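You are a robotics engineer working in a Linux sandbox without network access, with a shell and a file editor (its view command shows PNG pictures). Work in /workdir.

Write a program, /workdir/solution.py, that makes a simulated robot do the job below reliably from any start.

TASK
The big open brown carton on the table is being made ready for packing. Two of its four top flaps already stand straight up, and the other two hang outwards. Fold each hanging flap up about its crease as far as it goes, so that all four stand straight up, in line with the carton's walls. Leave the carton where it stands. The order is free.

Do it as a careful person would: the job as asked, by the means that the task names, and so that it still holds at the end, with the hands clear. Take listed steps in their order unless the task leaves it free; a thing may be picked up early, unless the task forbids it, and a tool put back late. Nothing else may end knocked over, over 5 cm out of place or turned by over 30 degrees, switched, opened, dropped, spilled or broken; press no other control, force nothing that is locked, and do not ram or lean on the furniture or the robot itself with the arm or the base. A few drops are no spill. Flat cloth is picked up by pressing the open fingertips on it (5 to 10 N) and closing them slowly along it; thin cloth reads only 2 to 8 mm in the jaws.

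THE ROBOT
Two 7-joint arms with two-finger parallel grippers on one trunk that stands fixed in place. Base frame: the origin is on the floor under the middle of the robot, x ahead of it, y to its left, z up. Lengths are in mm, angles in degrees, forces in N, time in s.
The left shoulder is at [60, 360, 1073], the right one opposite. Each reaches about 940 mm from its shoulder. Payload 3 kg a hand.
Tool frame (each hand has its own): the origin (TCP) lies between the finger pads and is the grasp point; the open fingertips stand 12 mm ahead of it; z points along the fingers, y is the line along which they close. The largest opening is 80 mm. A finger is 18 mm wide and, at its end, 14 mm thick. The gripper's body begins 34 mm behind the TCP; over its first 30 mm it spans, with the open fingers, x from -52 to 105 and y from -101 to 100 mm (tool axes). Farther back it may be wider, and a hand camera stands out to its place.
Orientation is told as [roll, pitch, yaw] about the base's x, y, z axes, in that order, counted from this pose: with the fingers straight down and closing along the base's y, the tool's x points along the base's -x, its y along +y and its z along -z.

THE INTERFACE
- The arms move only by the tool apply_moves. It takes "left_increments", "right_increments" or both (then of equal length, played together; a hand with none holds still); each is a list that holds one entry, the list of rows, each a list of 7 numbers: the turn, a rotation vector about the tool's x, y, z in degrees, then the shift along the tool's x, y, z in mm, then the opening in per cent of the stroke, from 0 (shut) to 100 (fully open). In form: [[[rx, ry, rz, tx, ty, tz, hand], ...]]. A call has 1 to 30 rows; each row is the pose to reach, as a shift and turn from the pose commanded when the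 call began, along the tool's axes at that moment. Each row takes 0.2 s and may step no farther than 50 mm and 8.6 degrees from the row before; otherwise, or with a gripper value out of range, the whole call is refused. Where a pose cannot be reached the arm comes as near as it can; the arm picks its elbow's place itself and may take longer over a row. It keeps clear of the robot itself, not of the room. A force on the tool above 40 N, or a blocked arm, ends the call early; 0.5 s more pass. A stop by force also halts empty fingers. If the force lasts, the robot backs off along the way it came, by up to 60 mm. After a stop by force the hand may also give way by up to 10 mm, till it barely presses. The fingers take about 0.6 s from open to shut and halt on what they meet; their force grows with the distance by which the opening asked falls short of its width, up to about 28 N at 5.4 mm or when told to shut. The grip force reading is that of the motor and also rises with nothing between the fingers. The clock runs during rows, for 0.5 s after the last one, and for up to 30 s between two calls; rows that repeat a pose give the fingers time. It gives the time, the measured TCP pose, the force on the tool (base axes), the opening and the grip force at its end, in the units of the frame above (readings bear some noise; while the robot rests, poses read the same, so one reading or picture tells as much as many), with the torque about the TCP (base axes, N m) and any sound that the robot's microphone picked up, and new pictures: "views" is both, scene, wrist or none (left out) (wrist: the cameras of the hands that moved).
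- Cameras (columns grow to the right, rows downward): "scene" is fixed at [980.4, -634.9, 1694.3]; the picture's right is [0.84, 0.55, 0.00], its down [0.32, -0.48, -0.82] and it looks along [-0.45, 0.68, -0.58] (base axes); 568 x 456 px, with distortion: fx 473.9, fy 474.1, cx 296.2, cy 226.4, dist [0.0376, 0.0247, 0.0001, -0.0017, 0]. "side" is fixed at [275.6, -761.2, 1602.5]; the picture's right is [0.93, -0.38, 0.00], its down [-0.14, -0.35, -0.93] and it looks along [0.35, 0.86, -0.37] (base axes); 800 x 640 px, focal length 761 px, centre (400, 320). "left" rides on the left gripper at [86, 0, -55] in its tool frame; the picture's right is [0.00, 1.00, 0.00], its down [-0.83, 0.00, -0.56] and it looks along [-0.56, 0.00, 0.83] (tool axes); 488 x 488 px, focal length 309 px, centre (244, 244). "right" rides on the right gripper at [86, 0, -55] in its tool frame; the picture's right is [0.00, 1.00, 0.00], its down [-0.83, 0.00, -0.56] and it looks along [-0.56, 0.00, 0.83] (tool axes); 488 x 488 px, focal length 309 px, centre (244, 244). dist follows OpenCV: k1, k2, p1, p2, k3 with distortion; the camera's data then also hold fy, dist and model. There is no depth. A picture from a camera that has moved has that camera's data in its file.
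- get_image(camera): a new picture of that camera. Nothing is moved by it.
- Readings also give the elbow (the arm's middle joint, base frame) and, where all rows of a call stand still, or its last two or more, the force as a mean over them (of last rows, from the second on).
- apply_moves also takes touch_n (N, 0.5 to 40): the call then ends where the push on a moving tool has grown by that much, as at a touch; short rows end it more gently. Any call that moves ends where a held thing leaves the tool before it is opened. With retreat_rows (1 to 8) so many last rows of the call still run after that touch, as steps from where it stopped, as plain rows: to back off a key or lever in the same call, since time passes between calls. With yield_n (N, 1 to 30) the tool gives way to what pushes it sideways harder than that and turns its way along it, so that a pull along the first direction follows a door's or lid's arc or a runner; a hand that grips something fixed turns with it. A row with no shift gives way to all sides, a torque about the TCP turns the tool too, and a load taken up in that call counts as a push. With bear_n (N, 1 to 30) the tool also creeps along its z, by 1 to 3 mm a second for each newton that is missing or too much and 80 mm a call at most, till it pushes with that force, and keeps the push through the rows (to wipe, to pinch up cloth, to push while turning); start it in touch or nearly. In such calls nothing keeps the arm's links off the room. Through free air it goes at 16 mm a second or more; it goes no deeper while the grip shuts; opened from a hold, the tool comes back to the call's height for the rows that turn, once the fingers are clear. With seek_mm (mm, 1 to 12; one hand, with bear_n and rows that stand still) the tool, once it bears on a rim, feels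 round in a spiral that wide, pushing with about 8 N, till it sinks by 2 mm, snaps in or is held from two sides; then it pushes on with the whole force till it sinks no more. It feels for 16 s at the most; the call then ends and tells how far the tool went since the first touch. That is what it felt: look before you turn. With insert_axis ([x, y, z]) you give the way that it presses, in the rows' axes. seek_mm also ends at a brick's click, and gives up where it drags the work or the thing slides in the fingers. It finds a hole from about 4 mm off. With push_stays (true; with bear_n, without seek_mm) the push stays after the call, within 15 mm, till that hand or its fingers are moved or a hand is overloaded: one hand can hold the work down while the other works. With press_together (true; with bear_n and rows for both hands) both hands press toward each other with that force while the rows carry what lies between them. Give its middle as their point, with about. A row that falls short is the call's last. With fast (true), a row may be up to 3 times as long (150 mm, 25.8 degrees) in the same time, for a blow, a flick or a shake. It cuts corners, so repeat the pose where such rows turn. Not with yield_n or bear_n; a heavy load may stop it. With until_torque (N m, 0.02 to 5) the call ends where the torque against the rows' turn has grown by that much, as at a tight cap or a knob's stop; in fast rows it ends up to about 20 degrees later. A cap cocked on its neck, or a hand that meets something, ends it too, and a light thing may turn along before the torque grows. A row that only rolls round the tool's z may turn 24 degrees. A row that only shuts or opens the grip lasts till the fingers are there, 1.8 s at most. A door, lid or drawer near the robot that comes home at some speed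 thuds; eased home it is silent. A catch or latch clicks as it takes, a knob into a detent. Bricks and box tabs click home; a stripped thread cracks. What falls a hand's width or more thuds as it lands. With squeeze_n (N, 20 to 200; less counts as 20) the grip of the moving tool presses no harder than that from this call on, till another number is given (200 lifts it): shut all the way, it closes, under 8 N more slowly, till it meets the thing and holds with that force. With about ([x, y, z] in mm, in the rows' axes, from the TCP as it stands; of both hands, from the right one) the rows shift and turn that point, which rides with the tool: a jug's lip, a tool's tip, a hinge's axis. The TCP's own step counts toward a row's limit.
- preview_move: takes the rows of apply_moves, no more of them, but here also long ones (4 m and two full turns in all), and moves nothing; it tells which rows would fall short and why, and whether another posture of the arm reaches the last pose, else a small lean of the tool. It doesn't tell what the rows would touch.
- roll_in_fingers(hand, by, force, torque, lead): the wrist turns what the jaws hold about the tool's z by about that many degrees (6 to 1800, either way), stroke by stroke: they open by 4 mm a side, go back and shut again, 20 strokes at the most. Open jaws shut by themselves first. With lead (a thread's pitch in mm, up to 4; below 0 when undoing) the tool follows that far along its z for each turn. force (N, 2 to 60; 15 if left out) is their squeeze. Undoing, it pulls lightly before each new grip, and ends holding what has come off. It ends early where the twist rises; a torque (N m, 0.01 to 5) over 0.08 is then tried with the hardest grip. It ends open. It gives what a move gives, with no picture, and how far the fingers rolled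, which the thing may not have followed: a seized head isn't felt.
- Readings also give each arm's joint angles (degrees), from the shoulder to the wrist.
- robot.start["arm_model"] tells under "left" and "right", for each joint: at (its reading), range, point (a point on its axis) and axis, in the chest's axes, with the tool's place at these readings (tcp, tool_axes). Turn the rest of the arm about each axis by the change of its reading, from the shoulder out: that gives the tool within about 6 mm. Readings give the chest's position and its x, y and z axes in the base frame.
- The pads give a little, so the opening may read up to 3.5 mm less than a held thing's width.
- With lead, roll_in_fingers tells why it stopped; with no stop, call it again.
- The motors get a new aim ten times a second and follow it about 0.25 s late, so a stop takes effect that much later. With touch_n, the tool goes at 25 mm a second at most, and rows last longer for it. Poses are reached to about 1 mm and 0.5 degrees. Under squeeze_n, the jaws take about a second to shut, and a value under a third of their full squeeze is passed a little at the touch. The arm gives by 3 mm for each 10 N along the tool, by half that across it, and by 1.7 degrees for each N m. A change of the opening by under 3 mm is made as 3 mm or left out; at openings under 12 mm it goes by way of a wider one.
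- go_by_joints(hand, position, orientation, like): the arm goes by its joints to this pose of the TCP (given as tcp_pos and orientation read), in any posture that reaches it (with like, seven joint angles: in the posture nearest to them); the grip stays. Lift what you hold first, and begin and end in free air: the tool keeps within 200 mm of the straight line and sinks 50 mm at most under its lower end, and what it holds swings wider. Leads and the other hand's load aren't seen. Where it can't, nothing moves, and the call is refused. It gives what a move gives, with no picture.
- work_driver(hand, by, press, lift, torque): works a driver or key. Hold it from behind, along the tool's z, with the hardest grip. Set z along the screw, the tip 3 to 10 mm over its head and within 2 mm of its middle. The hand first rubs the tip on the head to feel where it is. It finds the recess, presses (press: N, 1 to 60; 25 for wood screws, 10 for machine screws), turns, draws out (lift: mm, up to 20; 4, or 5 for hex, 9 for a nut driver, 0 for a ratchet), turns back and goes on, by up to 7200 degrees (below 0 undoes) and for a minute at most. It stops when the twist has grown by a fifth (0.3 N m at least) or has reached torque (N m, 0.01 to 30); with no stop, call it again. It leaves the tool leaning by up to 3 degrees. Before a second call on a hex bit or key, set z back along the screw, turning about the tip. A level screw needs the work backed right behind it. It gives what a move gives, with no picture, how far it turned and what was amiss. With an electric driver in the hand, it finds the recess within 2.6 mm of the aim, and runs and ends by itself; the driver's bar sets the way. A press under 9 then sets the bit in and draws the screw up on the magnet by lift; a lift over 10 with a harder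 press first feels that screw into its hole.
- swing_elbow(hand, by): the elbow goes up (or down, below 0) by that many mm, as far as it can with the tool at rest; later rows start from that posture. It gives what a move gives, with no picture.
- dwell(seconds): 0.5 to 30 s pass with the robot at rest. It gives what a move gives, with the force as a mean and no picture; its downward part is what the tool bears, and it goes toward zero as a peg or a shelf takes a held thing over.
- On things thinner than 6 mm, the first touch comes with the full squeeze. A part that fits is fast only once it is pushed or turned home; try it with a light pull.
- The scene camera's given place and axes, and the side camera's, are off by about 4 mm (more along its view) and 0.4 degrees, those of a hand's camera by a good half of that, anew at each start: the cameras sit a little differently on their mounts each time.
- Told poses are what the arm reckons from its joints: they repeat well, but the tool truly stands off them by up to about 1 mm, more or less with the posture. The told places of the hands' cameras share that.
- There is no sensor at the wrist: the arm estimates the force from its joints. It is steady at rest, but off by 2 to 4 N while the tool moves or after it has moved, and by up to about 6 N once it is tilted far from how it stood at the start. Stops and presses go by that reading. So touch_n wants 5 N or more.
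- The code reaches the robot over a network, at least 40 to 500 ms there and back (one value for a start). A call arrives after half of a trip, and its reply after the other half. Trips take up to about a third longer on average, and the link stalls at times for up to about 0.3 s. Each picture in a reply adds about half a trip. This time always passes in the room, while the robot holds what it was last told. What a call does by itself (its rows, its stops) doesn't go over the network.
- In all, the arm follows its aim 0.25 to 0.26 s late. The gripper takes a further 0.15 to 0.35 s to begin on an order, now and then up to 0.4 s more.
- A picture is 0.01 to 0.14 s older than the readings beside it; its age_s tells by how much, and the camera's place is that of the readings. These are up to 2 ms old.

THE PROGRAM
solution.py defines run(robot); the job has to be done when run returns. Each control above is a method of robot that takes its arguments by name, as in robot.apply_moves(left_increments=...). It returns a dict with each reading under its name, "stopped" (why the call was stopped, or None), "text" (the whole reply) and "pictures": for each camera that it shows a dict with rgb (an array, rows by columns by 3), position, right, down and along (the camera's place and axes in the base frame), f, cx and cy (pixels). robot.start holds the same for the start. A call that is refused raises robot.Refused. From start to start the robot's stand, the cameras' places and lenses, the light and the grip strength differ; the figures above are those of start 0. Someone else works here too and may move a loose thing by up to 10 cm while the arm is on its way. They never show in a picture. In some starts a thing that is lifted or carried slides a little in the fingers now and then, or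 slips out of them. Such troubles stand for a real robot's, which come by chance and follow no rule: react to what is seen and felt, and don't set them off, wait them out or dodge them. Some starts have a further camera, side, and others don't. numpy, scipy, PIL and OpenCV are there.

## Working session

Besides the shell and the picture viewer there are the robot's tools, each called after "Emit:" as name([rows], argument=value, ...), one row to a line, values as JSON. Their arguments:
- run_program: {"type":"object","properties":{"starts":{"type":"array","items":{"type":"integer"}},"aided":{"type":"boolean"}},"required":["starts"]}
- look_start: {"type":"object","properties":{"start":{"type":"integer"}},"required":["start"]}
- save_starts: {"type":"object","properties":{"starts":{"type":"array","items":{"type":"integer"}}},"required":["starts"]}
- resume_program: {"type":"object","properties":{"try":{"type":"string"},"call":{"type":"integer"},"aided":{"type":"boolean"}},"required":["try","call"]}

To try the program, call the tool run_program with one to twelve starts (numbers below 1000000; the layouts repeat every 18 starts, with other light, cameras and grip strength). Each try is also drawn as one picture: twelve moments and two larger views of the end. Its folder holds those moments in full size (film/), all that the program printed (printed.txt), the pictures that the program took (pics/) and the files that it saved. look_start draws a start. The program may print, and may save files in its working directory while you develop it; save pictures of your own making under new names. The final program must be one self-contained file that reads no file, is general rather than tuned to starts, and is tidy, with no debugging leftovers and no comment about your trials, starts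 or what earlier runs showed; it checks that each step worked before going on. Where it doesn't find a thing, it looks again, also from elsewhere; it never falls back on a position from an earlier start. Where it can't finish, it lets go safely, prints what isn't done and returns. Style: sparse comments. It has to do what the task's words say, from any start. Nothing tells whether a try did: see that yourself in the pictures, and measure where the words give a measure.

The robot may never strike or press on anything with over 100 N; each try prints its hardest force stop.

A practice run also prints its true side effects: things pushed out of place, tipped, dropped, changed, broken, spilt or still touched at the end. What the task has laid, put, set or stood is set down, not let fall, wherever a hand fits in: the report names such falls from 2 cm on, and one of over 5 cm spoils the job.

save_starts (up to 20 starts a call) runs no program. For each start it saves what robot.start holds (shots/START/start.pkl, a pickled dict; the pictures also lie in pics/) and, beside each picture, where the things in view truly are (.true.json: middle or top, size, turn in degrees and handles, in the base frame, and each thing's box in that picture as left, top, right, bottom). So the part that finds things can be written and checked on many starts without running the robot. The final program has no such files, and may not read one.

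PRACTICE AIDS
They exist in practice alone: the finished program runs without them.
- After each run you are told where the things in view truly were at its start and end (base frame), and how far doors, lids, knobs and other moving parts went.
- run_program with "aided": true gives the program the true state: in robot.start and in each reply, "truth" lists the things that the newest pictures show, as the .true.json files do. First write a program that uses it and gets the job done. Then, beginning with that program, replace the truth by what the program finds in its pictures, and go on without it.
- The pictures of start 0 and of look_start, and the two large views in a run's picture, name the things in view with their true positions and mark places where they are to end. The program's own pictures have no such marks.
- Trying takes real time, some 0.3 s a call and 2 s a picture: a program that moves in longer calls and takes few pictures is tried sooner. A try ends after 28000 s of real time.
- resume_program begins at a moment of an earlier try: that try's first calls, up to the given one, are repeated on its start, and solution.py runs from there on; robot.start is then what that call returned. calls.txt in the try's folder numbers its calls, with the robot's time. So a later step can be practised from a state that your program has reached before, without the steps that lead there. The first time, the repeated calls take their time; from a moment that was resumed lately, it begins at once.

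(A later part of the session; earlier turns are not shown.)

View /workdir/dev/sheet_scene.png

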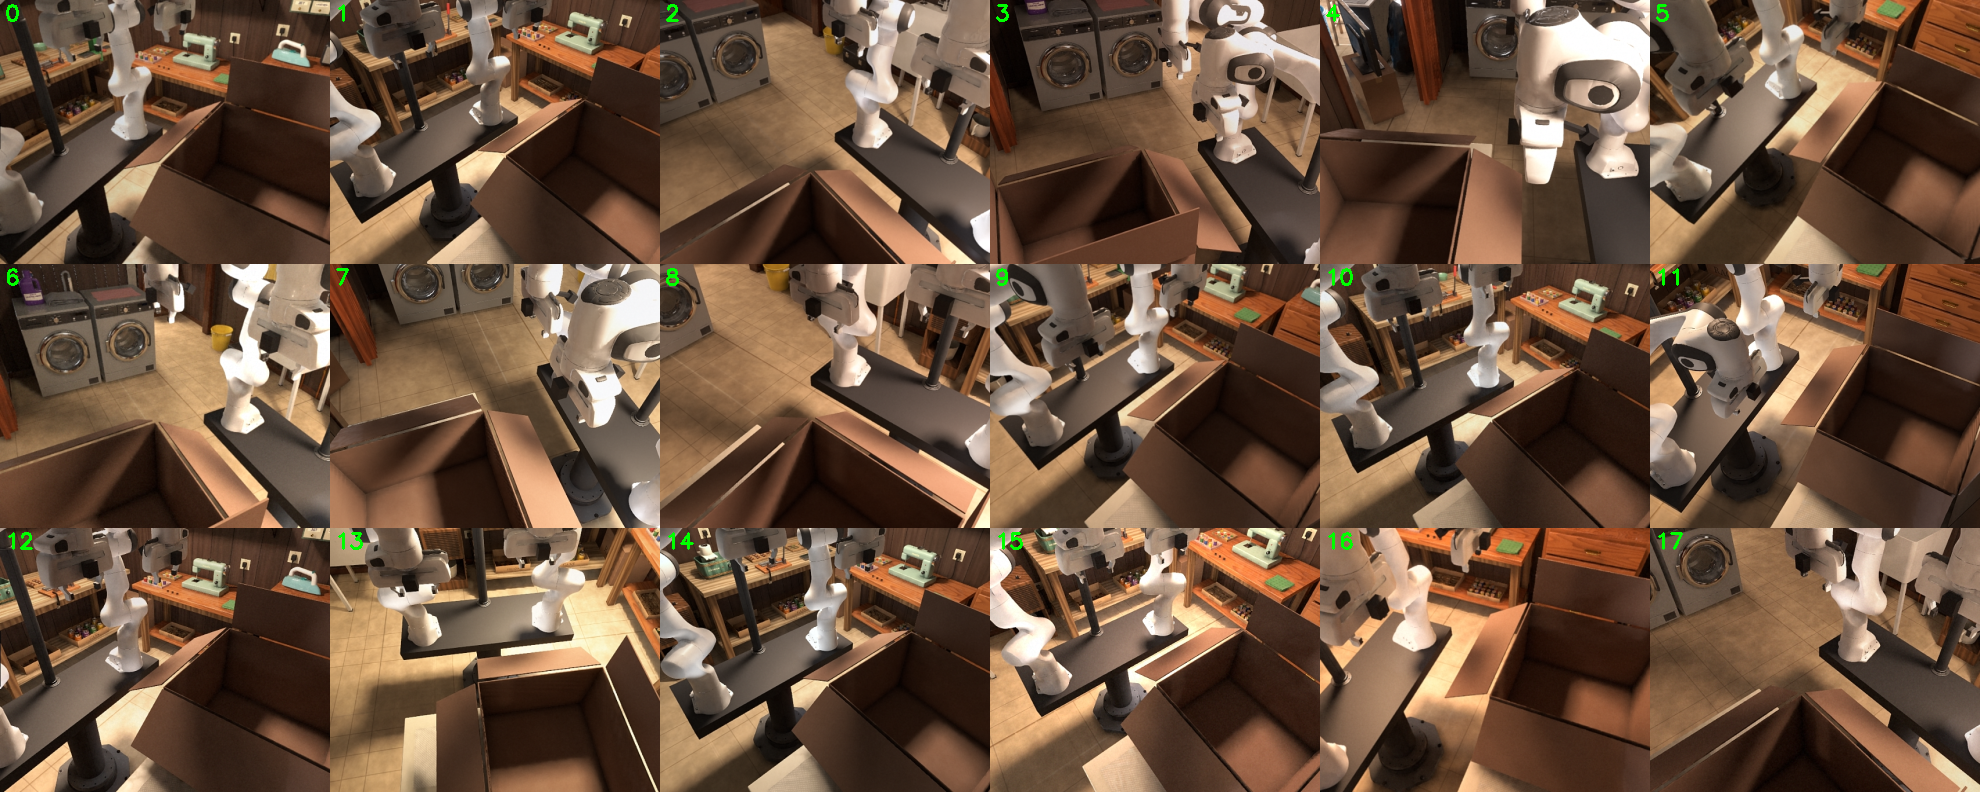

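View /workdir/dev/sheet_left.png

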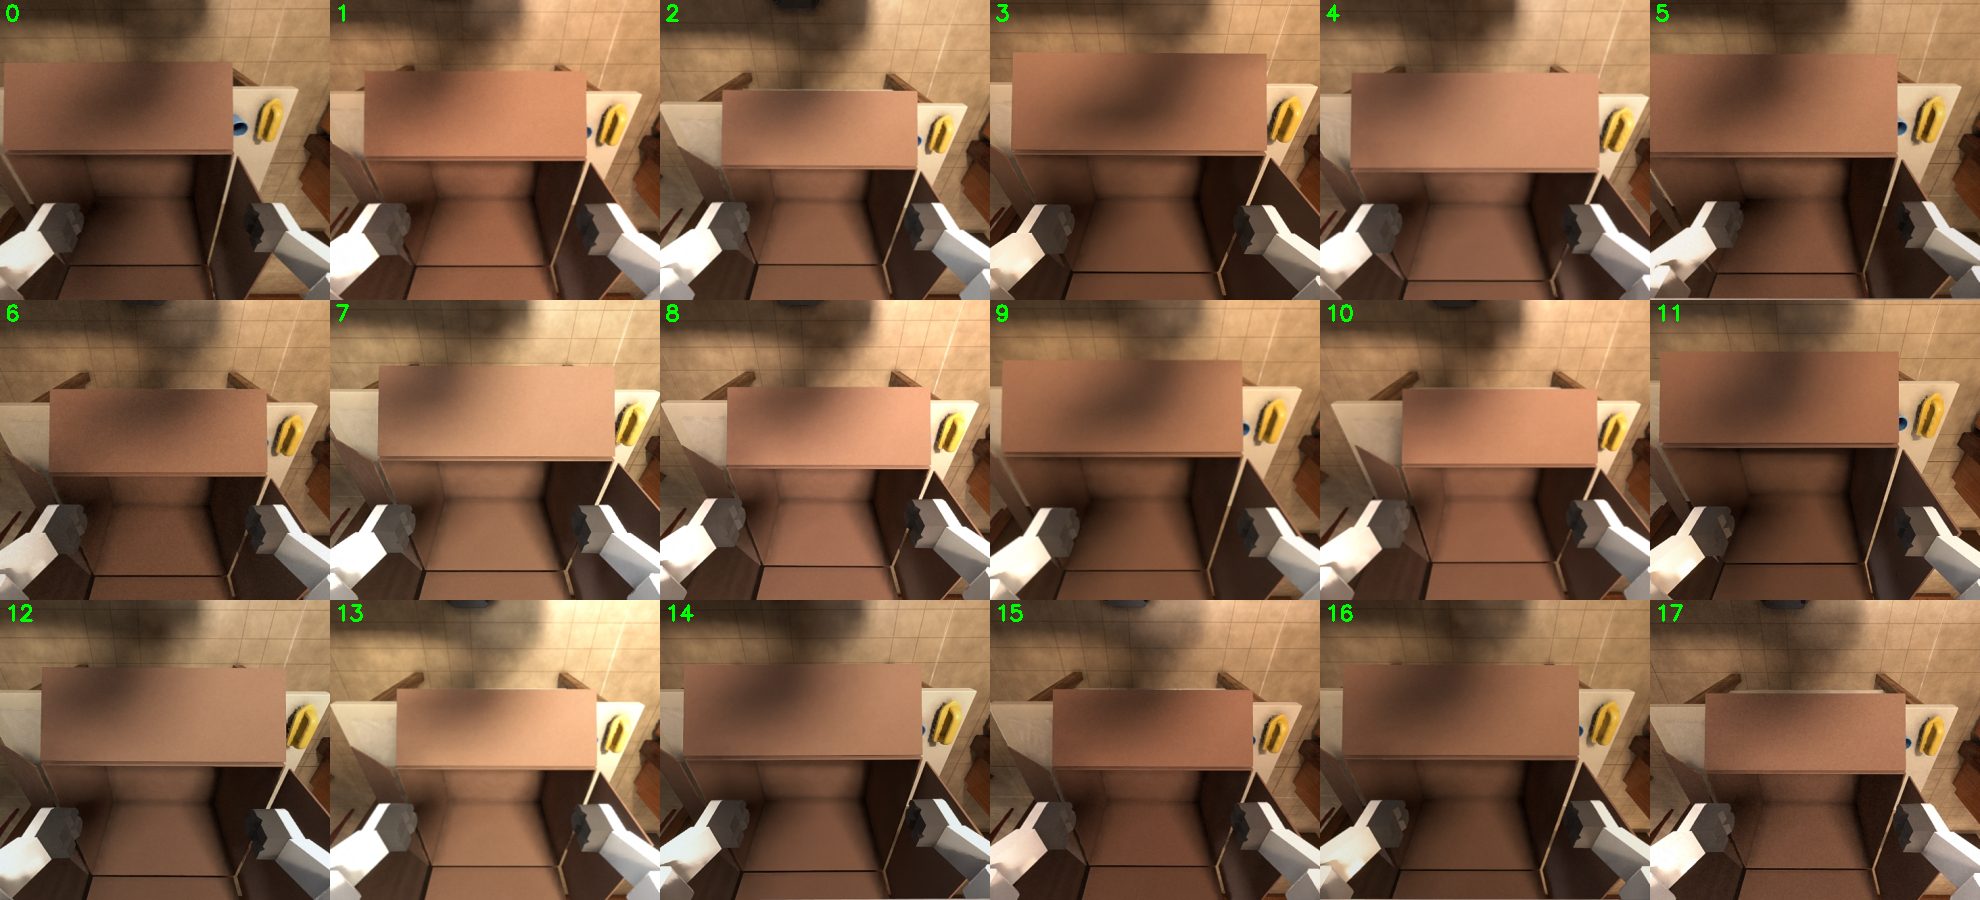

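View /workdir/dev/sheet_right.png

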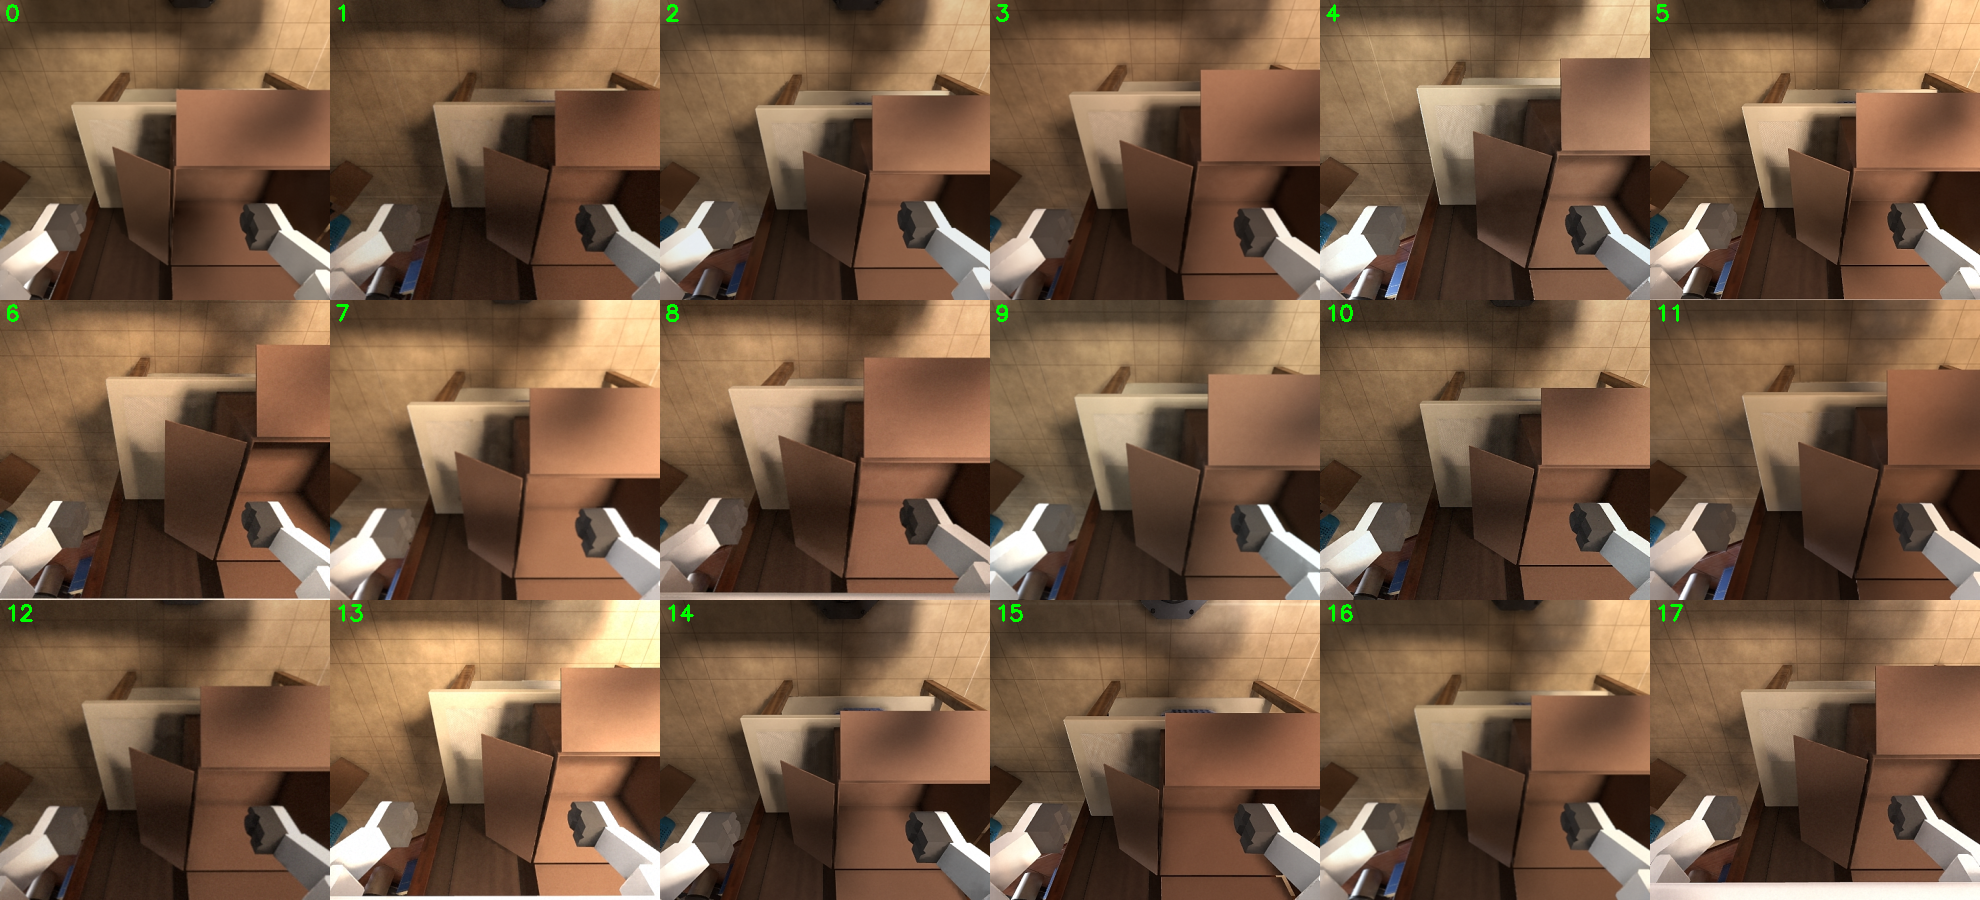

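View /workdir/dev/sheet_side.png

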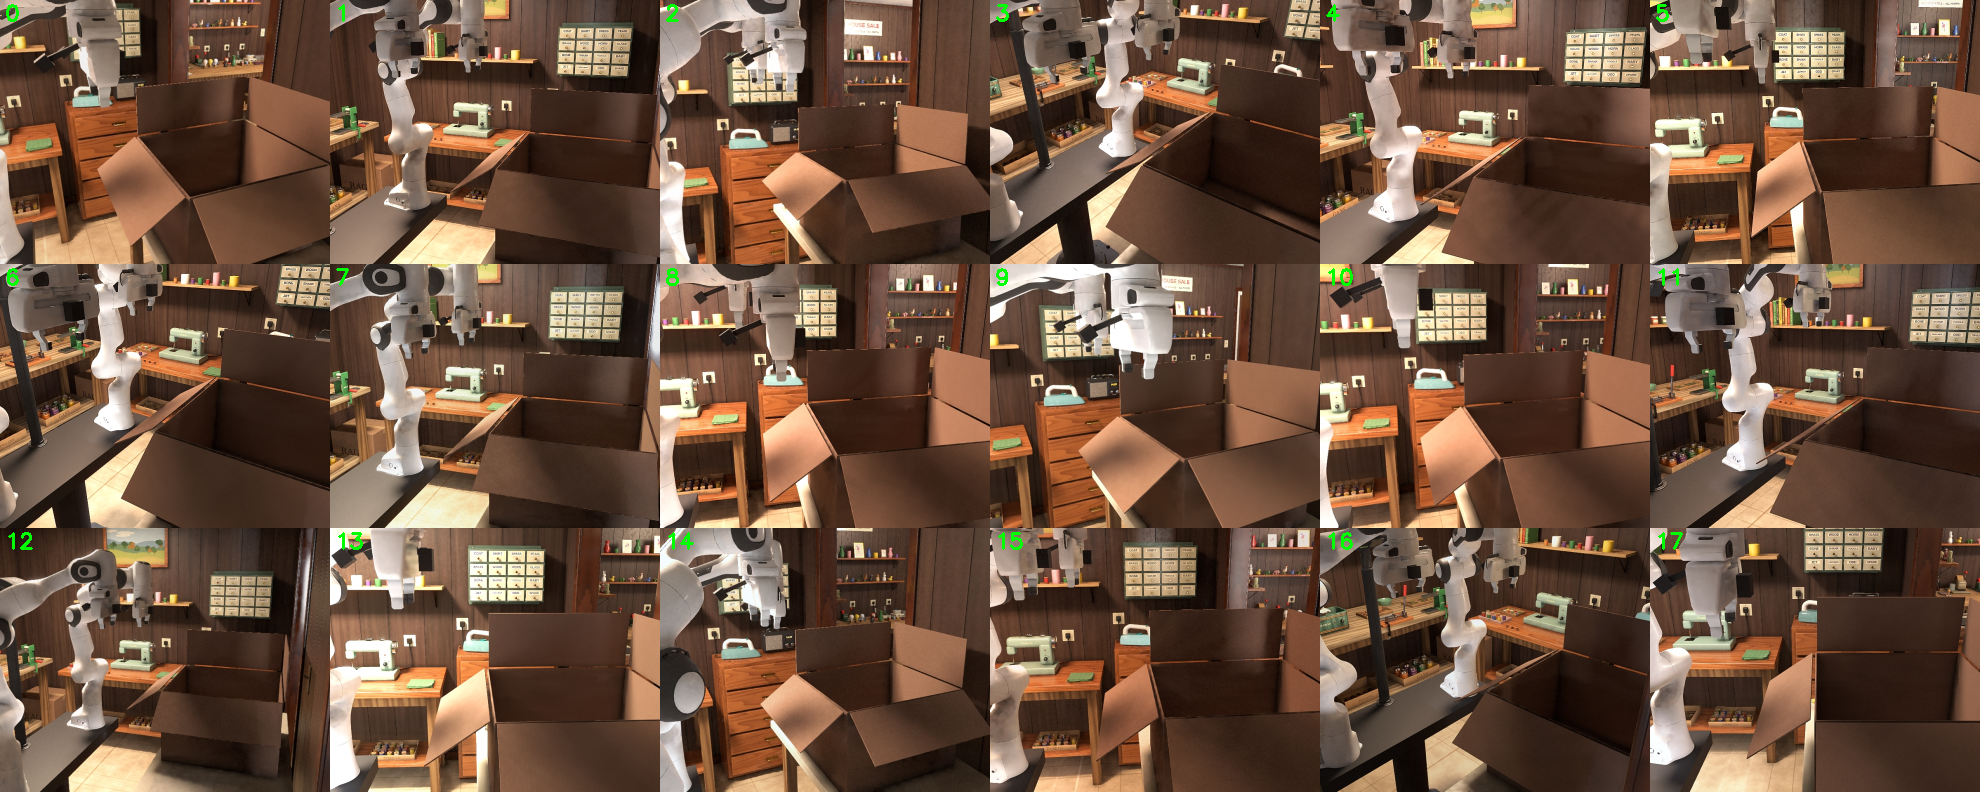

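```bash
cd /workdir; cat > dev/kin.py <<'E'
import pickle, numpy as np
from scipy.spatial.transform import Rotation as Rot
from scipy.optimize import least_squares
S=pickle.load(open('/workdir/shots/0/start.pkl','rb'))
CH=np.array([0,0,1073.])
def fk(hand,q):
    m=S['arm_model'][hand]
    R=np.eye(3);t=np.zeros(3);pts=[]
    for i in range(7):
        p=np.array(m['point'][i]);a=np.array(m['axis'][i])
        pts.append(R@p+t+CH)
        Ri=Rot.from_rotvec(a/np.linalg.norm(a)*np.radians(q[i]-m['at'][i])).as_matrix()
        t=R@(p-Ri@p)+t;R=R@Ri
    return R@np.array(m['tcp'])+t+CH,R@np.array(m['tool_axes']).T,pts
def ik(hand,p,R,q0,w=0.02):
    m=S['arm_model'][hand];lo,hi=np.array(m['range']).T
    mid=(lo+hi)/2;half=(hi-lo)/2
    def f(q):
        a,B,_=fk(hand,q)
        return np.r_[a-p,np.degrees(Rot.from_matrix(R.T@B).as_rotvec())*5,w*(q-q0),1.5*((q-mid)/half)**5]
    r=least_squares(f,np.clip(q0,lo+1,hi-1),bounds=(lo,hi))
    return r.x,np.linalg.norm(r.fun[:6]),np.min(np.minimum(r.x-lo,hi-r.x))
def tool(az,dn,roll=0):
    R0=np.diag([-1.,1,-1])
    return Rot.from_euler('z',az,degrees=True).as_matrix()@Rot.from_euler('y',-(90-dn),degrees=True).as_matrix()@R0@Rot.from_euler('z',roll,degrees=True).as_matrix()
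def follow(hand,poses,q=None):
    q=np.array(S['arm_model'][hand]['at']) if q is None else q
    p,R,_=fk(hand,q);out=[]
    for p1,R1 in poses:
        rv=Rot.from_matrix(R.T@R1).as_rotvec()
        n=int(max(np.linalg.norm(p1-p)/50,np.degrees(np.linalg.norm(rv))/10))+1
        worst=0;mm=999
        for k in range(1,n+1):
            q,e,mg=ik(hand,p+(p1-p)*k/n,R@Rot.from_rotvec(rv*k/n).as_matrix(),q)
            worst=max(worst,e);mm=min(mm,mg)
        p,R=p1,R1
        out.append((q.copy(),worst,mm))
    return out
if __name__=='__main__':
    np.set_printoptions(precision=0,suppress=True,linewidth=200)
    for name,hand,H,out in [('near R','right',np.array([593,20,1131.]),np.array([-1.,0,0])),('near R','right',np.array([593,150,1131.]),np.array([-1.,0,0])),('near L','left',np.array([593,100,1131.]),np.array([-1.,0,0])),('side','right',np.array([700,-137,1131.]),np.array([0,-1.,0]))]:
      for dn in (0,15,30):
        az=np.degrees(np.arctan2(-out[1],-out[0]))
        poses=[]
        poses.append((H+out*230+[0,0,150],tool(az,45)))
        poses.append((H+out*210+[0,0,-130],tool(az,dn)))
        for a,d in ((135,dn),(90,dn),(45,30),(0,40)):
            a=np.radians(a);poses.append((H+175*(out*np.sin(a)+np.array([0,0,1])*np.cos(a))+out*15,tool(az,d)))
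        print(name,H,dn)
        for q,e,m in follow(hand,poses): print('   ',q,round(e,1),round(m),'elbow',fk(hand,q)[2][3],'wrist',fk(hand,q)[2][4])
E
python3 dev/kin.py
```

```text
near R [ 593.   20. 1131.] 0
    [ 21. -33.  33. 127. -22.  54.  62.] 0.0 47 elbow [ -63. -359. 1375.] wrist [ 187.  -58. 1398.]
    [-21. -95. 101. 155.   5.   3.  97.] 0.0 4 elbow [-203. -170. 1032.] wrist [ 176.  -67. 1012.]
    [-37. -96. 101. 149.  17.  -6.  86.] 0.0 3 elbow [-143. -109. 1022.] wrist [ 247.  -68. 1001.]
    [-26. -87.  85. 154.  12.   0.  72.] 0.0 6 elbow [-188. -148. 1094.] wrist [ 196.  -64. 1103.]
    [-23. -50.  61. 133.   6.  26.  43.] 0.0 25 elbow [-111. -211. 1308.] wrist [ 243.  -40. 1302.]
    [-46. -29.  73. 107.   2.  38.  36.] 0.0 48 elbow [  24. -208. 1360.] wrist [ 373.  -31. 1384.]
near R [ 593.   20. 1131.] 15
    [ 21. -33.  33. 127. -22.  54.  62.] 0.0 47 elbow [ -63. -359. 1375.] wrist [ 187.  -58. 1398.]
    [-24. -76.  94. 155.   1.   1.  87.] 0.0 19 elbow [-188. -160. 1146.] wrist [ 182.  -68. 1050.]
    [-39. -75.  97. 149.  11.  -7.  75.] 0.0 21 elbow [-128. -103. 1146.] wrist [ 248.  -65. 1039.]
    [-22. -71.  78. 152.  12.   7.  60.] 0.0 22 elbow [-180. -174. 1193.] wrist [ 192.  -57. 1143.]
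    [-23. -50.  61. 133.   7.  26.  42.] 0.0 27 elbow [-112. -208. 1305.] wrist [ 242.  -39. 1301.]
    [-47. -30.  73. 107.   3.  38.  35.] 0.0 48 elbow [  22. -205. 1358.] wrist [ 373.  -30. 1384.]
near R [ 593.   20. 1131.] 30
    [ 21. -33.  33. 127. -22.  54.  62.] 0.0 47 elbow [ -63. -359. 1375.] wrist [ 187.  -58. 1398.]
    [-24. -55.  86. 154. -11.   5.  83.] 0.0 20 elbow [-140. -181. 1259.] wrist [ 199.  -67. 1096.]
    [-39. -54.  91. 148.  -4.  -1.  73.] 0.0 23 elbow [ -86. -133. 1258.] wrist [ 262.  -64. 1089.]
    [-17. -54.  69. 148.   1.  17.  59.] 0.0 25 elbow [-145. -219. 1285.] wrist [ 201.  -56. 1196.]
    [-20. -47.  59. 133.  -1.  26.  48.] 0.0 30 elbow [-104. -223. 1320.] wrist [ 245.  -45. 1307.]
    [-43. -25.  73. 107.  -6.  38.  40.] 0.0 48 elbow [  32. -225. 1369.] wrist [ 376.  -37. 1387.]
near R [ 593.  150. 1131.] 0
    [ 26.  -7.  42. 104. -40.  68.  80.] 0.0 39 elbow [  58. -300. 1394.] wrist [ 205.   63. 1416.]
    [148.  89. -84. 131. -14.  18. 108.] 0.1 0 elbow [-165. -124. 1070.] wrist [ 176.   66. 1029.]
    [137.  93. -85. 127.  -8.  11. 103.] 0.0 6 elbow [-115.  -85. 1051.] wrist [ 247.   64. 1027.]
    [146.  83. -96. 131.  -8.  15.  90.] 0.0 10 elbow [-154. -117. 1117.] wrist [ 196.   62. 1130.]
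    [ 141.   48. -102.  111.    3.   36.   53.] 0.0 19 elbow [ -65. -156. 1295.] wrist [ 248.   80. 1312.]
    [110.  39. -84.  83.  10.  49.  40.] 0.0 31 elbow [  67. -137. 1312.] wrist [ 376.   94. 1387.]
near R [ 593.  150. 1131.] 15
    [ 26.  -7.  42. 104. -40.  68.  80.] 0.0 39 elbow [  58. -300. 1394.] wrist [ 205.   63. 1416.]
    [145.  67. -84. 131. -26.  18. 107.] 1.5 0 elbow [-135. -125. 1189.] wrist [ 190.   66. 1080.]
    [135.  75. -83. 127.  -4.  10.  89.] 0.0 23 elbow [-100.  -85. 1145.] wrist [ 254.   62. 1059.]
    [147.  70. -95. 129.   2.  19.  73.] 0.0 17 elbow [-142. -131. 1190.] wrist [ 196.   66. 1159.]
    [ 140.   52. -102.  111.   10.   36.   49.] 0.0 19 elbow [ -72. -145. 1280.] wrist [ 246.   84. 1308.]
    [110.  42. -87.  83.  15.  50.  37.] 0.0 32 elbow [  63. -128. 1303.] wrist [ 374.   97. 1385.]
near R [ 593.  150. 1131.] 30
    [ 26.  -7.  42. 104. -40.  68.  80.] 0.0 39 elbow [  58. -300. 1394.] wrist [ 205.   63. 1416.]
    [133.  28. -70. 126. -60.  34. 119.] 0.3 0 elbow [   1. -181. 1340.] wrist [ 225.   73. 1141.]
    [130.  49. -78. 124. -26.  16.  94.] 0.0 14 elbow [ -37. -117. 1268.] wrist [ 278.   62. 1115.]
    [149.  48. -95. 125.  -9.  28.  73.] 0.0 15 elbow [ -94. -169. 1288.] wrist [ 211.   66. 1212.]
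    [ 141.   48. -101.  111.    3.   36.   53.] 0.0 17 elbow [ -64. -157. 1297.] wrist [ 249.   79. 1313.]
    [110.  39. -83.  83.   9.  49.  40.] 0.0 31 elbow [  68. -138. 1313.] wrist [ 376.   93. 1387.]
near L [ 593.  100. 1131.] 0
    [ 12. -54.  28. 143.  -4.  50.  39.] 0.0 31 elbow [-156.  367. 1317.] wrist [ 168.  155. 1379.]
    [-18. -93. 109. 173.  16. -11.  93.] 0.1 0 elbow [-216.  191. 1030.] wrist [ 176.  188. 1006.]
    [-42. -86. 111. 163.  39. -28.  68.] 0.0 5 elbow [-123.   90. 1068.] wrist [247. 181. 974.]
    [-24. -74.  91. 167.  52. -19.  34.] 0.0 7 elbow [-183.  160. 1159.] wrist [ 196.  149. 1058.]
    [-24. -64.  54. 146.  41.  26.   7.] 0.0 12 elbow [-152.  192. 1256.] wrist [ 231.  111. 1283.]
    [-45. -43.  59. 120.  32.  36.   5.] 0.0 36 elbow [ -21.  178. 1332.] wrist [ 363.  108. 1372.]
near L [ 593.  100. 1131.] 15
    [ 12. -54.  28. 143.  -4.  50.  39.] 0.0 31 elbow [-156.  367. 1317.] wrist [ 168.  155. 1379.]
    [-21. -76.  91. 174.  -6. -14.  92.] 0.1 0 elbow [-198.  175. 1150.] wrist [ 184.  188. 1057.]
    [-41. -71.  95. 166.   8. -25.  74.] 0.0 4 elbow [-112.  100. 1171.] wrist [ 248.  185. 1038.]
    [-15. -67.  73. 169.  26.  -6.  41.] 0.0 5 elbow [-191.  210. 1218.] wrist [ 186.  158. 1121.]
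    [-18. -57.  50. 148.  24.  21.  19.] 0.0 11 elbow [-146.  229. 1290.] wrist [ 233.  129. 1286.]
    [-36. -35.  55. 122.  16.  32.  16.] 0.0 34 elbow [ -15.  222. 1359.] wrist [ 365.  124. 1374.]
near L [ 593.  100. 1131.] 30
    [ 12. -54.  28. 143.  -4.  50.  39.] 0.0 31 elbow [-156.  367. 1317.] wrist [ 168.  155. 1379.]
    [-18. -56.  75. 173. -13.  -8.  78.] 0.0 1 elbow [-156.  208. 1265.] wrist [ 195.  186. 1089.]
    [-38. -52.  81. 164. -13. -17.  73.] 0.0 5 elbow [ -81.  147. 1277.] wrist [ 262.  184. 1088.]
    [ -3. -53.  46. 165. -19.   9.  63.] 0.0 8 elbow [-157.  291. 1307.] wrist [ 204.  178. 1200.]
    [ -1. -46.  33. 148. -21.  21.  51.] 0.0 14 elbow [-117.  312. 1343.] wrist [ 247.  168. 1310.]
    [ -6. -21.  31. 121. -19.  33.  40.] 0.0 34 elbow [  16.  313. 1393.] wrist [ 376.  157. 1388.]
side [ 700. -137. 1131.] 0
    [   5.   23.  -29.   65.   55.  107. -102.] 0.0 59 elbow [ 255. -382. 1334.] wrist [ 614. -500. 1441.]
    [  -5.   42.  -17.   91.   86.  111. -135.] 0.0 57 elbow [ 327. -410. 1255.] wrist [ 637. -554. 1063.]
    [  -0.   38.  -15.   97.   88.  105. -135.] 0.0 59 elbow [ 317. -382. 1273.] wrist [ 638. -483. 1069.]
    [  -4.   29.  -17.   93.   87.  110. -124.] 0.0 64 elbow [ 282. -399. 1310.] wrist [ 627. -534. 1180.]
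    [   7.   17.  -20.   82.   64.   97. -104.] 0.0 75 elbow [ 230. -367. 1352.] wrist [ 615. -445. 1376.]
    [ 18.  17. -17.  73.  55.  89. -88.] 0.0 67 elbow [ 229. -331. 1351.] wrist [ 612. -312. 1437.]
side [ 700. -137. 1131.] 15
    [   5.   23.  -29.   65.   55.  107. -102.] 0.0 59 elbow [ 255. -382. 1334.] wrist [ 614. -500. 1441.]
    [  -0.   37.  -21.   93.   77.  101. -133.] 0.0 62 elbow [ 310. -390. 1281.] wrist [ 636. -531. 1113.]
    [   5.   33.  -19.   98.   79.   95. -132.] 0.0 64 elbow [ 298. -365. 1296.] wrist [ 635. -460. 1118.]
    [   2.   26.  -21.   92.   76.  102. -122.] 0.0 69 elbow [ 267. -384. 1324.] wrist [ 625. -515. 1229.]
    [   9.   18.  -22.   82.   65.   97. -104.] 0.0 76 elbow [ 231. -364. 1351.] wrist [ 615. -444. 1377.]
    [ 20.  18. -19.  73.  56.  89. -89.] 0.0 67 elbow [ 229. -329. 1351.] wrist [ 612. -312. 1437.]
side [ 700. -137. 1131.] 30
    [   5.   23.  -29.   65.   55.  107. -102.] 0.0 59 elbow [ 255. -382. 1334.] wrist [ 614. -500. 1441.]
    [   6.   32.  -24.   95.   67.   91. -131.] 0.0 67 elbow [ 292. -371. 1302.] wrist [ 633. -498. 1154.]
    [  11.   28.  -22.   99.   70.   84. -128.] 0.0 69 elbow [ 280. -348. 1315.] wrist [ 631. -428. 1158.]
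    [   7.   23.  -25.   91.   65.   95. -118.] 0.0 73 elbow [ 253. -370. 1336.] wrist [ 623. -485. 1271.]
    [  10.   18.  -24.   82.   65.   97. -104.] 0.0 76 elbow [ 231. -363. 1351.] wrist [ 615. -444. 1377.]
    [ 21.  18. -21.  72.  56.  90. -89.] 0.0 66 elbow [ 229. -327. 1350.] wrist [ 612. -312. 1438.]
```

```bash
cd /workdir; cat > dev/k2.py <<'E'
from kin import *
np.set_printoptions(precision=0,suppress=True,linewidth=200)
out=np.array([-1.,0,0])
for y in (-110,-10):
  H=np.array([593,y,1131.])
  for az in (30,45,60,75):
    dn=10
    poses=[(H+out*230+[0,-40,150],tool(az,45)),(H+out*210+[0,-40,-130],tool(az,dn))]
    for a,d,z in ((135,dn,az),(90,dn,az),(45,25,az*0.75),(0,35,az/2)):
        a=np.radians(a);poses.append((H+175*(out*np.sin(a)+np.array([0,0,1])*np.cos(a))+out*15,tool(z,d)))
    print(H,az)
    for q,e,m in follow('right',poses): print('   ',q,round(e,1),round(m),'elbow',fk('right',q)[2][3])
E
cd dev; python3 k2.py
cd ..; cat > solution.py <<'E'
import numpy as np
from scipy.spatial.transform import Rotation as Rot
R0=np.diag([-1.,1,-1]); Z=np.array([0,0,1.])
def tool(az,dn):
    return Rot.from_euler('yz',[dn-90,az],degrees=True).as_matrix()@R0
class Arm:
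    def __init__(s,robot,hand):
        s.robot,s.hand=robot,hand; s.sync(robot.start)
    def sync(s,r):
        s.p=np.array(r[s.hand+'_tcp_pos'],float); s.R=Rot.from_euler('xyz',r[s.hand+'_orientation'],degrees=True).as_matrix()@R0
    def go(s,poses,step=40,grip=0,**kw):
        path=[];p,R=s.p,s.R
        for p1,R1 in poses:
            rv=Rot.from_matrix(R.T@R1).as_rotvec()
            n=int(max(np.linalg.norm(p1-p)/step,np.degrees(np.linalg.norm(rv))/7))+1
            path+=[(p+(p1-p)*k/n,R@Rot.from_rotvec(rv*k/n).as_matrix()) for k in range(1,n+1)]
            p,R=p1,R1
        for i in range(0,len(path),30):
            part=path[i:i+30]
            rows=[[*map(float,Rot.from_matrix(s.R.T@R).as_rotvec(degrees=True)),*map(float,s.R.T@(p-s.p)),grip] for p,R in part]
            r=s.robot.apply_moves(**{s.hand+'_increments':[rows]},**kw)
            s.p,s.R=part[-1]
            print('t',r['time'],'want',s.p.round(1),'at',r[s.hand+'_tcp_pos'],'F',r[s.hand+'_wrist_force'],'q',r[s.hand+'_joint angles'],r['stopped'],[(t['name'][11:],t['now'],t['pivot']) for t in r.get('truth',[]) if 'now' in t])
            if r['stopped']:
                print(r['text']); s.sync(r); break
        return r
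def run(robot):
    tr={t['name']:t for t in robot.start['truth']}
    print(tr)
    f=tr['big carton back flap']
    H=np.array([720,f['pivot'][1],f['pivot'][2]]); out=np.array([0,-1.,0])
    A=Arm(robot,'right')
    def pose(a,dn,r=170,off=0):
        a=np.radians(a); R=tool(90,dn)
        d=out*np.sin(a)+Z*np.cos(a); n=out*np.cos(a)-Z*np.sin(a)
        return H+r*d+n*off-12*R[:,2],R
    A.go([(H+out*260+Z*200,tool(90,45)),(H+out*240-Z*140,tool(90,5))],views='both')
    A.go([pose(125,5,off=35)],step=20,views='both')
    A.go([pose(a,5,off=12) for a in range(125,89,-5)],step=20,views='scene')
    A.go([pose(110,5,off=12)],step=20,views='scene')
    robot.dwell(seconds=3); A.go([pose(110,5,off=12)],views='scene')
    A.go([pose(a,5+(90-a)*0.3 if a<90 else 5,off=12) for a in range(105,44,-5)],step=20,views='scene')
    A.go([pose(60,15,off=12)],step=20,views='scene')
    robot.dwell(seconds=3); A.go([pose(60,15,off=12)],views='scene')
    A.go([pose(a,20,off=8) for a in range(55,9,-5)],step=20,views='both')
    A.go([pose(20,20,off=8)],step=20,views='scene')
    robot.dwell(seconds=3); A.go([pose(20,20,off=8)],views='scene')
    for o in (20,14,10,7,4,1,-2,-5):
        A.go([pose(0,20,off=o)],step=10,views='scene')
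    A.go([pose(0,20,off=60)],step=20,views='both')
    robot.dwell(seconds=5); r=A.go([pose(0,20,off=60)],views='scene')
    print(r['text'])
E
```

```text
[ 593. -110. 1131.] 30
    [ 35. -59.   1. 152.  -5.  42.   8.] 0.0 22 elbow [-128. -489. 1307.]
    [  81.  -56.  -67.  174. -164.   45.  119.] 30.0 0 elbow [  98. -614. 1275.]
    [  99.  -53.  -77.  163. -164.   50.  119.] 25.7 0 elbow [ 176. -586. 1278.]
    [  89.  -73.  -60.  168. -144.   48.   96.] 3.5 0 elbow [ 128. -651. 1204.]
    [ 91. -62. -43. 148. -97.  51.  72.] 0.0 12 elbow [ 123. -610. 1273.]
    [103. -47. -55. 122. -81.  53.  60.] 0.0 34 elbow [ 168. -538. 1325.]
[ 593. -110. 1131.] 45
    [ 41. -59.  -6. 152.   2.  42. -11.] 0.0 22 elbow [-108. -516. 1306.]
    [  91.  -99.  -91.  174.   31.  -33. -121.] 81.7 0 elbow [ 149. -670. 1022.]
    [103. -78. -94. 168.   0. -33. -82.] 71.5 0 elbow [ 212. -643. 1133.]
    [ 74. -42. -42. 174.   0. -33. -27.] 67.3 0 elbow [  68. -533. 1350.]
    [ 34. -39.  -0. 157.   8.  -3.  -8.] 3.1 0 elbow [ -52. -437. 1370.]
    [ 17. -21.   9. 129.   0.  16.   3.] 0.0 25 elbow [  21. -359. 1397.]
[ 593. -110. 1131.] 60
    [ 46. -58. -13. 150.   9.  46. -29.] 0.0 24 elbow [ -84. -535. 1308.]
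    [  58.  -35.  -44.  172.  126.   40. -169.] 0.0 1 elbow [  38. -503. 1366.]
    [  68.  -18.  -48.  158.  130.   46. -164.] 0.0 9 elbow [  99. -427. 1390.]
    [  63.  -45.  -30.  159.  130.   18. -156.] 0.0 14 elbow [  18. -534. 1346.]
    [  82.  -38.  -31.  130.  128.  -24. -143.] 0.0 9 elbow [  83. -505. 1365.]
    [  95.  -10.  -61.   94.  164.  -33. -172.] 19.1 0 elbow [ 133. -369. 1391.]
[ 593. -110. 1131.] 75
    [ 50. -56. -19. 146.  15.  54. -46.] 0.0 28 elbow [ -60. -545. 1315.]
    [  72.  -43.  -63.  168.   95.   34. -156.] 0.0 4 elbow [  71. -562. 1329.]
    [  92.  -33.  -75.  154.  101.   38. -157.] 0.0 13 elbow [ 145. -510. 1350.]
    [  74.  -53.  -44.  161.   91.   19. -132.] 0.0 13 elbow [  57. -585. 1310.]
    [ 44. -40.  -8. 149.  61.  17. -73.] 0.0 17 elbow [ -35. -466. 1367.]
    [ 18. -21.   7. 127.  33.  22. -36.] 0.0 32 elbow [  24. -361. 1398.]
[ 593.  -10. 1131.] 30
    [ 34. -46.  11. 145.  -5.  37.  18.] 0.0 29 elbow [ -90. -442. 1351.]
    [-23. -82.  97. 171.   0. -33.  87.] 65.9 0 elbow [-196. -161. 1108.]
    [-42. -74.  95. 156.   0. -33.  77.] 74.7 0 elbow [-113.  -94. 1152.]
    [-20. -47.  68. 164.   0. -33.  43.] 62.8 0 elbow [-112. -217. 1311.]
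    [  0. -35.  38. 146.  -8.  -0.  31.] 0.0 3 elbow [ -70. -310. 1368.]
    [-13. -16.  43. 119. -15.  21.  31.] 0.0 36 elbow [  41. -298. 1393.]
[ 593.  -10. 1131.] 45
    [ 42. -46.   3. 146.   4.  35.  -2.] 0.0 28 elbow [ -68. -469. 1353.]
    [105. -53. -80. 173.  -0. -33. -53.] 117.2 0 elbow [ 201. -576. 1274.]
    [125. -49. -91. 156.   0. -33. -50.] 113.4 0 elbow [ 265. -507. 1281.]
    [ 40. -21.   5. 164.   0. -33.   2.] 93.9 0 elbow [  26. -379. 1397.]
    [ 20. -29.  21. 148.   3.  -5.   8.] 12.2 0 elbow [ -29. -361. 1387.]
    [  1. -14.  31. 120.  -9.  18.  20.] 0.0 34 elbow [  51. -318. 1397.]
[ 593.  -10. 1131.] 60
    [ 49. -45.  -5. 145.  13.  37. -23.] 0.0 29 elbow [ -44. -489. 1355.]
    [112. -82. -97. 171.  -0. -33. -88.] 56.1 0 elbow [ 253. -622. 1105.]
    [126. -79. -96. 156.   0. -33. -82.] 52.0 0 elbow [ 309. -565. 1125.]
    [109. -45. -66. 164.   0. -33. -41.] 46.1 0 elbow [ 198. -524. 1320.]
    [ 51. -27.  -6. 148.  12.  -6. -15.] 3.5 0 elbow [  22. -420. 1392.]
    [ 24. -12.   9. 121.  -5.  16.   8.] 0.0 34 elbow [  67. -343. 1399.]
[ 593.  -10. 1131.] 75
    [ 54. -44. -11. 142.  21.  44. -42.] 0.0 32 elbow [ -21. -498. 1358.]
    [115. -84. -96. 170.   3. -30. -94.] 0.0 3 elbow [ 267. -612. 1096.]
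    [125. -79. -98. 156.  -7. -26. -81.] 0.0 5 elbow [ 307. -569. 1119.]
    [116. -64. -75. 163.   1. -25. -62.] 0.0 6 elbow [ 252. -572. 1232.]
    [ 75. -32. -28. 147.  19.  -2. -34.] 0.0 12 elbow [  70. -472. 1380.]
    [ 48. -12. -13. 121.   1.  16.  -5.] 0.0 35 elbow [  81. -364. 1399.]
```

Emit:
run_program(starts=[0], aided=true)

```text
start 0: the program ran to its end; ended at 50 s after 25 calls; force stops 0; side effects: none; picture: runs/002_start0/film.png
truly, at the start (base frame, mm): big carton right flap middle [513.0, 100.0, 1076.0], turned to 125.3 degrees (shut 0.0, open 172.0); big carton back flap middle [850.0, -217.0, 1076.0], turned to 125.3 degrees (shut 0.0, open 172.0)
truly, at the end (base frame, mm): big carton right flap middle [510.0, 111.0, 1076.0], turned to 125.7 degrees (shut 0.0, open 172.0); big carton back flap middle [843.0, -131.0, 1228.0], turned to -0.0 degrees (shut 0.0, open 172.0)
truly, parts that move: big carton right flap turns from 0 (shut) to 172 (open) degrees: 125.3 at the start, 125.3 to 125.7 on the way, 125.7 at the end; big carton back flap turns from 0 (shut) to 172 (open) degrees: 125.3 at the start, -0 to 125.3 on the way, -0 at the end
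593.0, 100.0, 1131.0]), ('back flap', 1.9, [850.0, -137.0, 1131.0])]
t 38.9 want [ 720.  -155.3 1305.1] at [719.9, -155.9, 1305.3] F [1.7, -3.0, -2.8] q [-47.6, 36.4, 72.8, 80.2, 34.7, 67.8, -83.9] None [('right flap', 125.5, [593.0, 100.0, 1131.0]), ('back flap', 1.1, [850.0, -137.0, 1131.0])]
t 39.8 want [ 720.  -152.3 1305.1] at [719.6, -152.6, 1305.1] F [2.3, -2.8, -2.1] q [-47.3, 36.4, 72.8, 80.3, 34.7, 67.5, -83.9] None [('right flap', 125.6, [593.0, 100.0, 1131.0]), ('back flap', -0.0, [850.0, -137.0, 1131.0])]
t 40.6 want [ 720.  -149.3 1305.1] at [720.6, -151.5, 1305.3] F [0.9, -5.4, -2.6] q [-47.0, 36.5, 72.7, 80.1, 34.6, 67.3, -83.8] None [('right flap', 125.6, [592.0, 102.0, 1131.0]), ('back flap', -0.0, [849.0, -136.0, 1131.0])]
t 41.5 want [ 720.  -146.3 1305.1] at [720.6, -148.0, 1305.4] F [0.8, -6.4, -2.7] q [-46.7, 36.4, 72.7, 80.1, 34.6, 67.0, -83.7] None [('right flap', 125.7, [591.0, 106.0, 1131.0]), ('back flap', -0.0, [846.0, -134.0, 1131.0])]
t 42.3 want [ 720.  -143.3 1305.1] at [720.5, -145.3, 1305.4] F [1.5, -5.8, -2.7] q [-46.4, 36.4, 72.6, 80.1, 34.6, 66.7, -83.6] None [('right flap', 125.7, [590.0, 110.0, 1131.0]), ('back flap', -0.0, [843.0, -132.0, 1131.0])]
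t 43.7 want [ 720.  -208.3 1305.1] at [719.8, -207.8, 1305.5] F [-0.7, 0.7, -1.9] q [-52.9, 37.8, 74.3, 79.5, 33.3, 72.3, -84.7] None [('right flap', 125.7, [590.0, 110.0, 1131.0]), ('back flap', -0.0, [843.0, -132.0, 1131.0])]
t 50.2 want [ 720.  -208.3 1305.1] at [719.9, -208.1, 1305.4] F [-1.0, 0.3, -2.0] q [-52.8, 37.8, 74.2, 79.5, 33.3, 72.3, -84.7] None [('right flap', 125.7, [590.0, 110.0, 1131.0]), ('back flap', -0.0, [843.0, -132.0, 1131.0])]
time: 50.2
left_tcp_pos: [445.9, 190.7, 1415.4]
left_orientation: [0.0, 0.0, 0.0]
left_wrist_force: [1.1, -0.6, 2.3]
left_mean force: [1.15, -0.68, 2.23]
left_wrist_torque: [0.11, 0.04, 0.07]
left_grip_width: 79.9
left_grip_force: 0.1
left_joint angles: [8.9, -13.2, 11.5, 80.3, 2.8, 112.5, 21.2]
left_elbow: [64.0, 343.0, 1399.1]
right_tcp_pos: [719.9, -208.1, 1305.4]
right_orientation: [-0.2, -70.0, 90.1]
right_wrist_force: [-1.0, 0.3, -2.0]
right_mean force: [-1.02, 0.29, -2.06]
right_wrist_torque: [0.23, 0.13, 0.06]
right_grip_width: 0.0
right_grip_force: 21.4
right_joint angles: [-52.8, 37.8, 74.2, 79.5, 33.3, 72.3, -84.7]
right_elbow: [250.9, -479.9, 1309.0]
right joints allow a turn about the tool's z of: [210.0, -160.0]
chest position: [0.2, -0.2, 1072.9]
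chest axes: [[1.0, 0.0, 0.0], [0.0, 1.0, 0.0], [0.0, 0.0, 1.0]]
```

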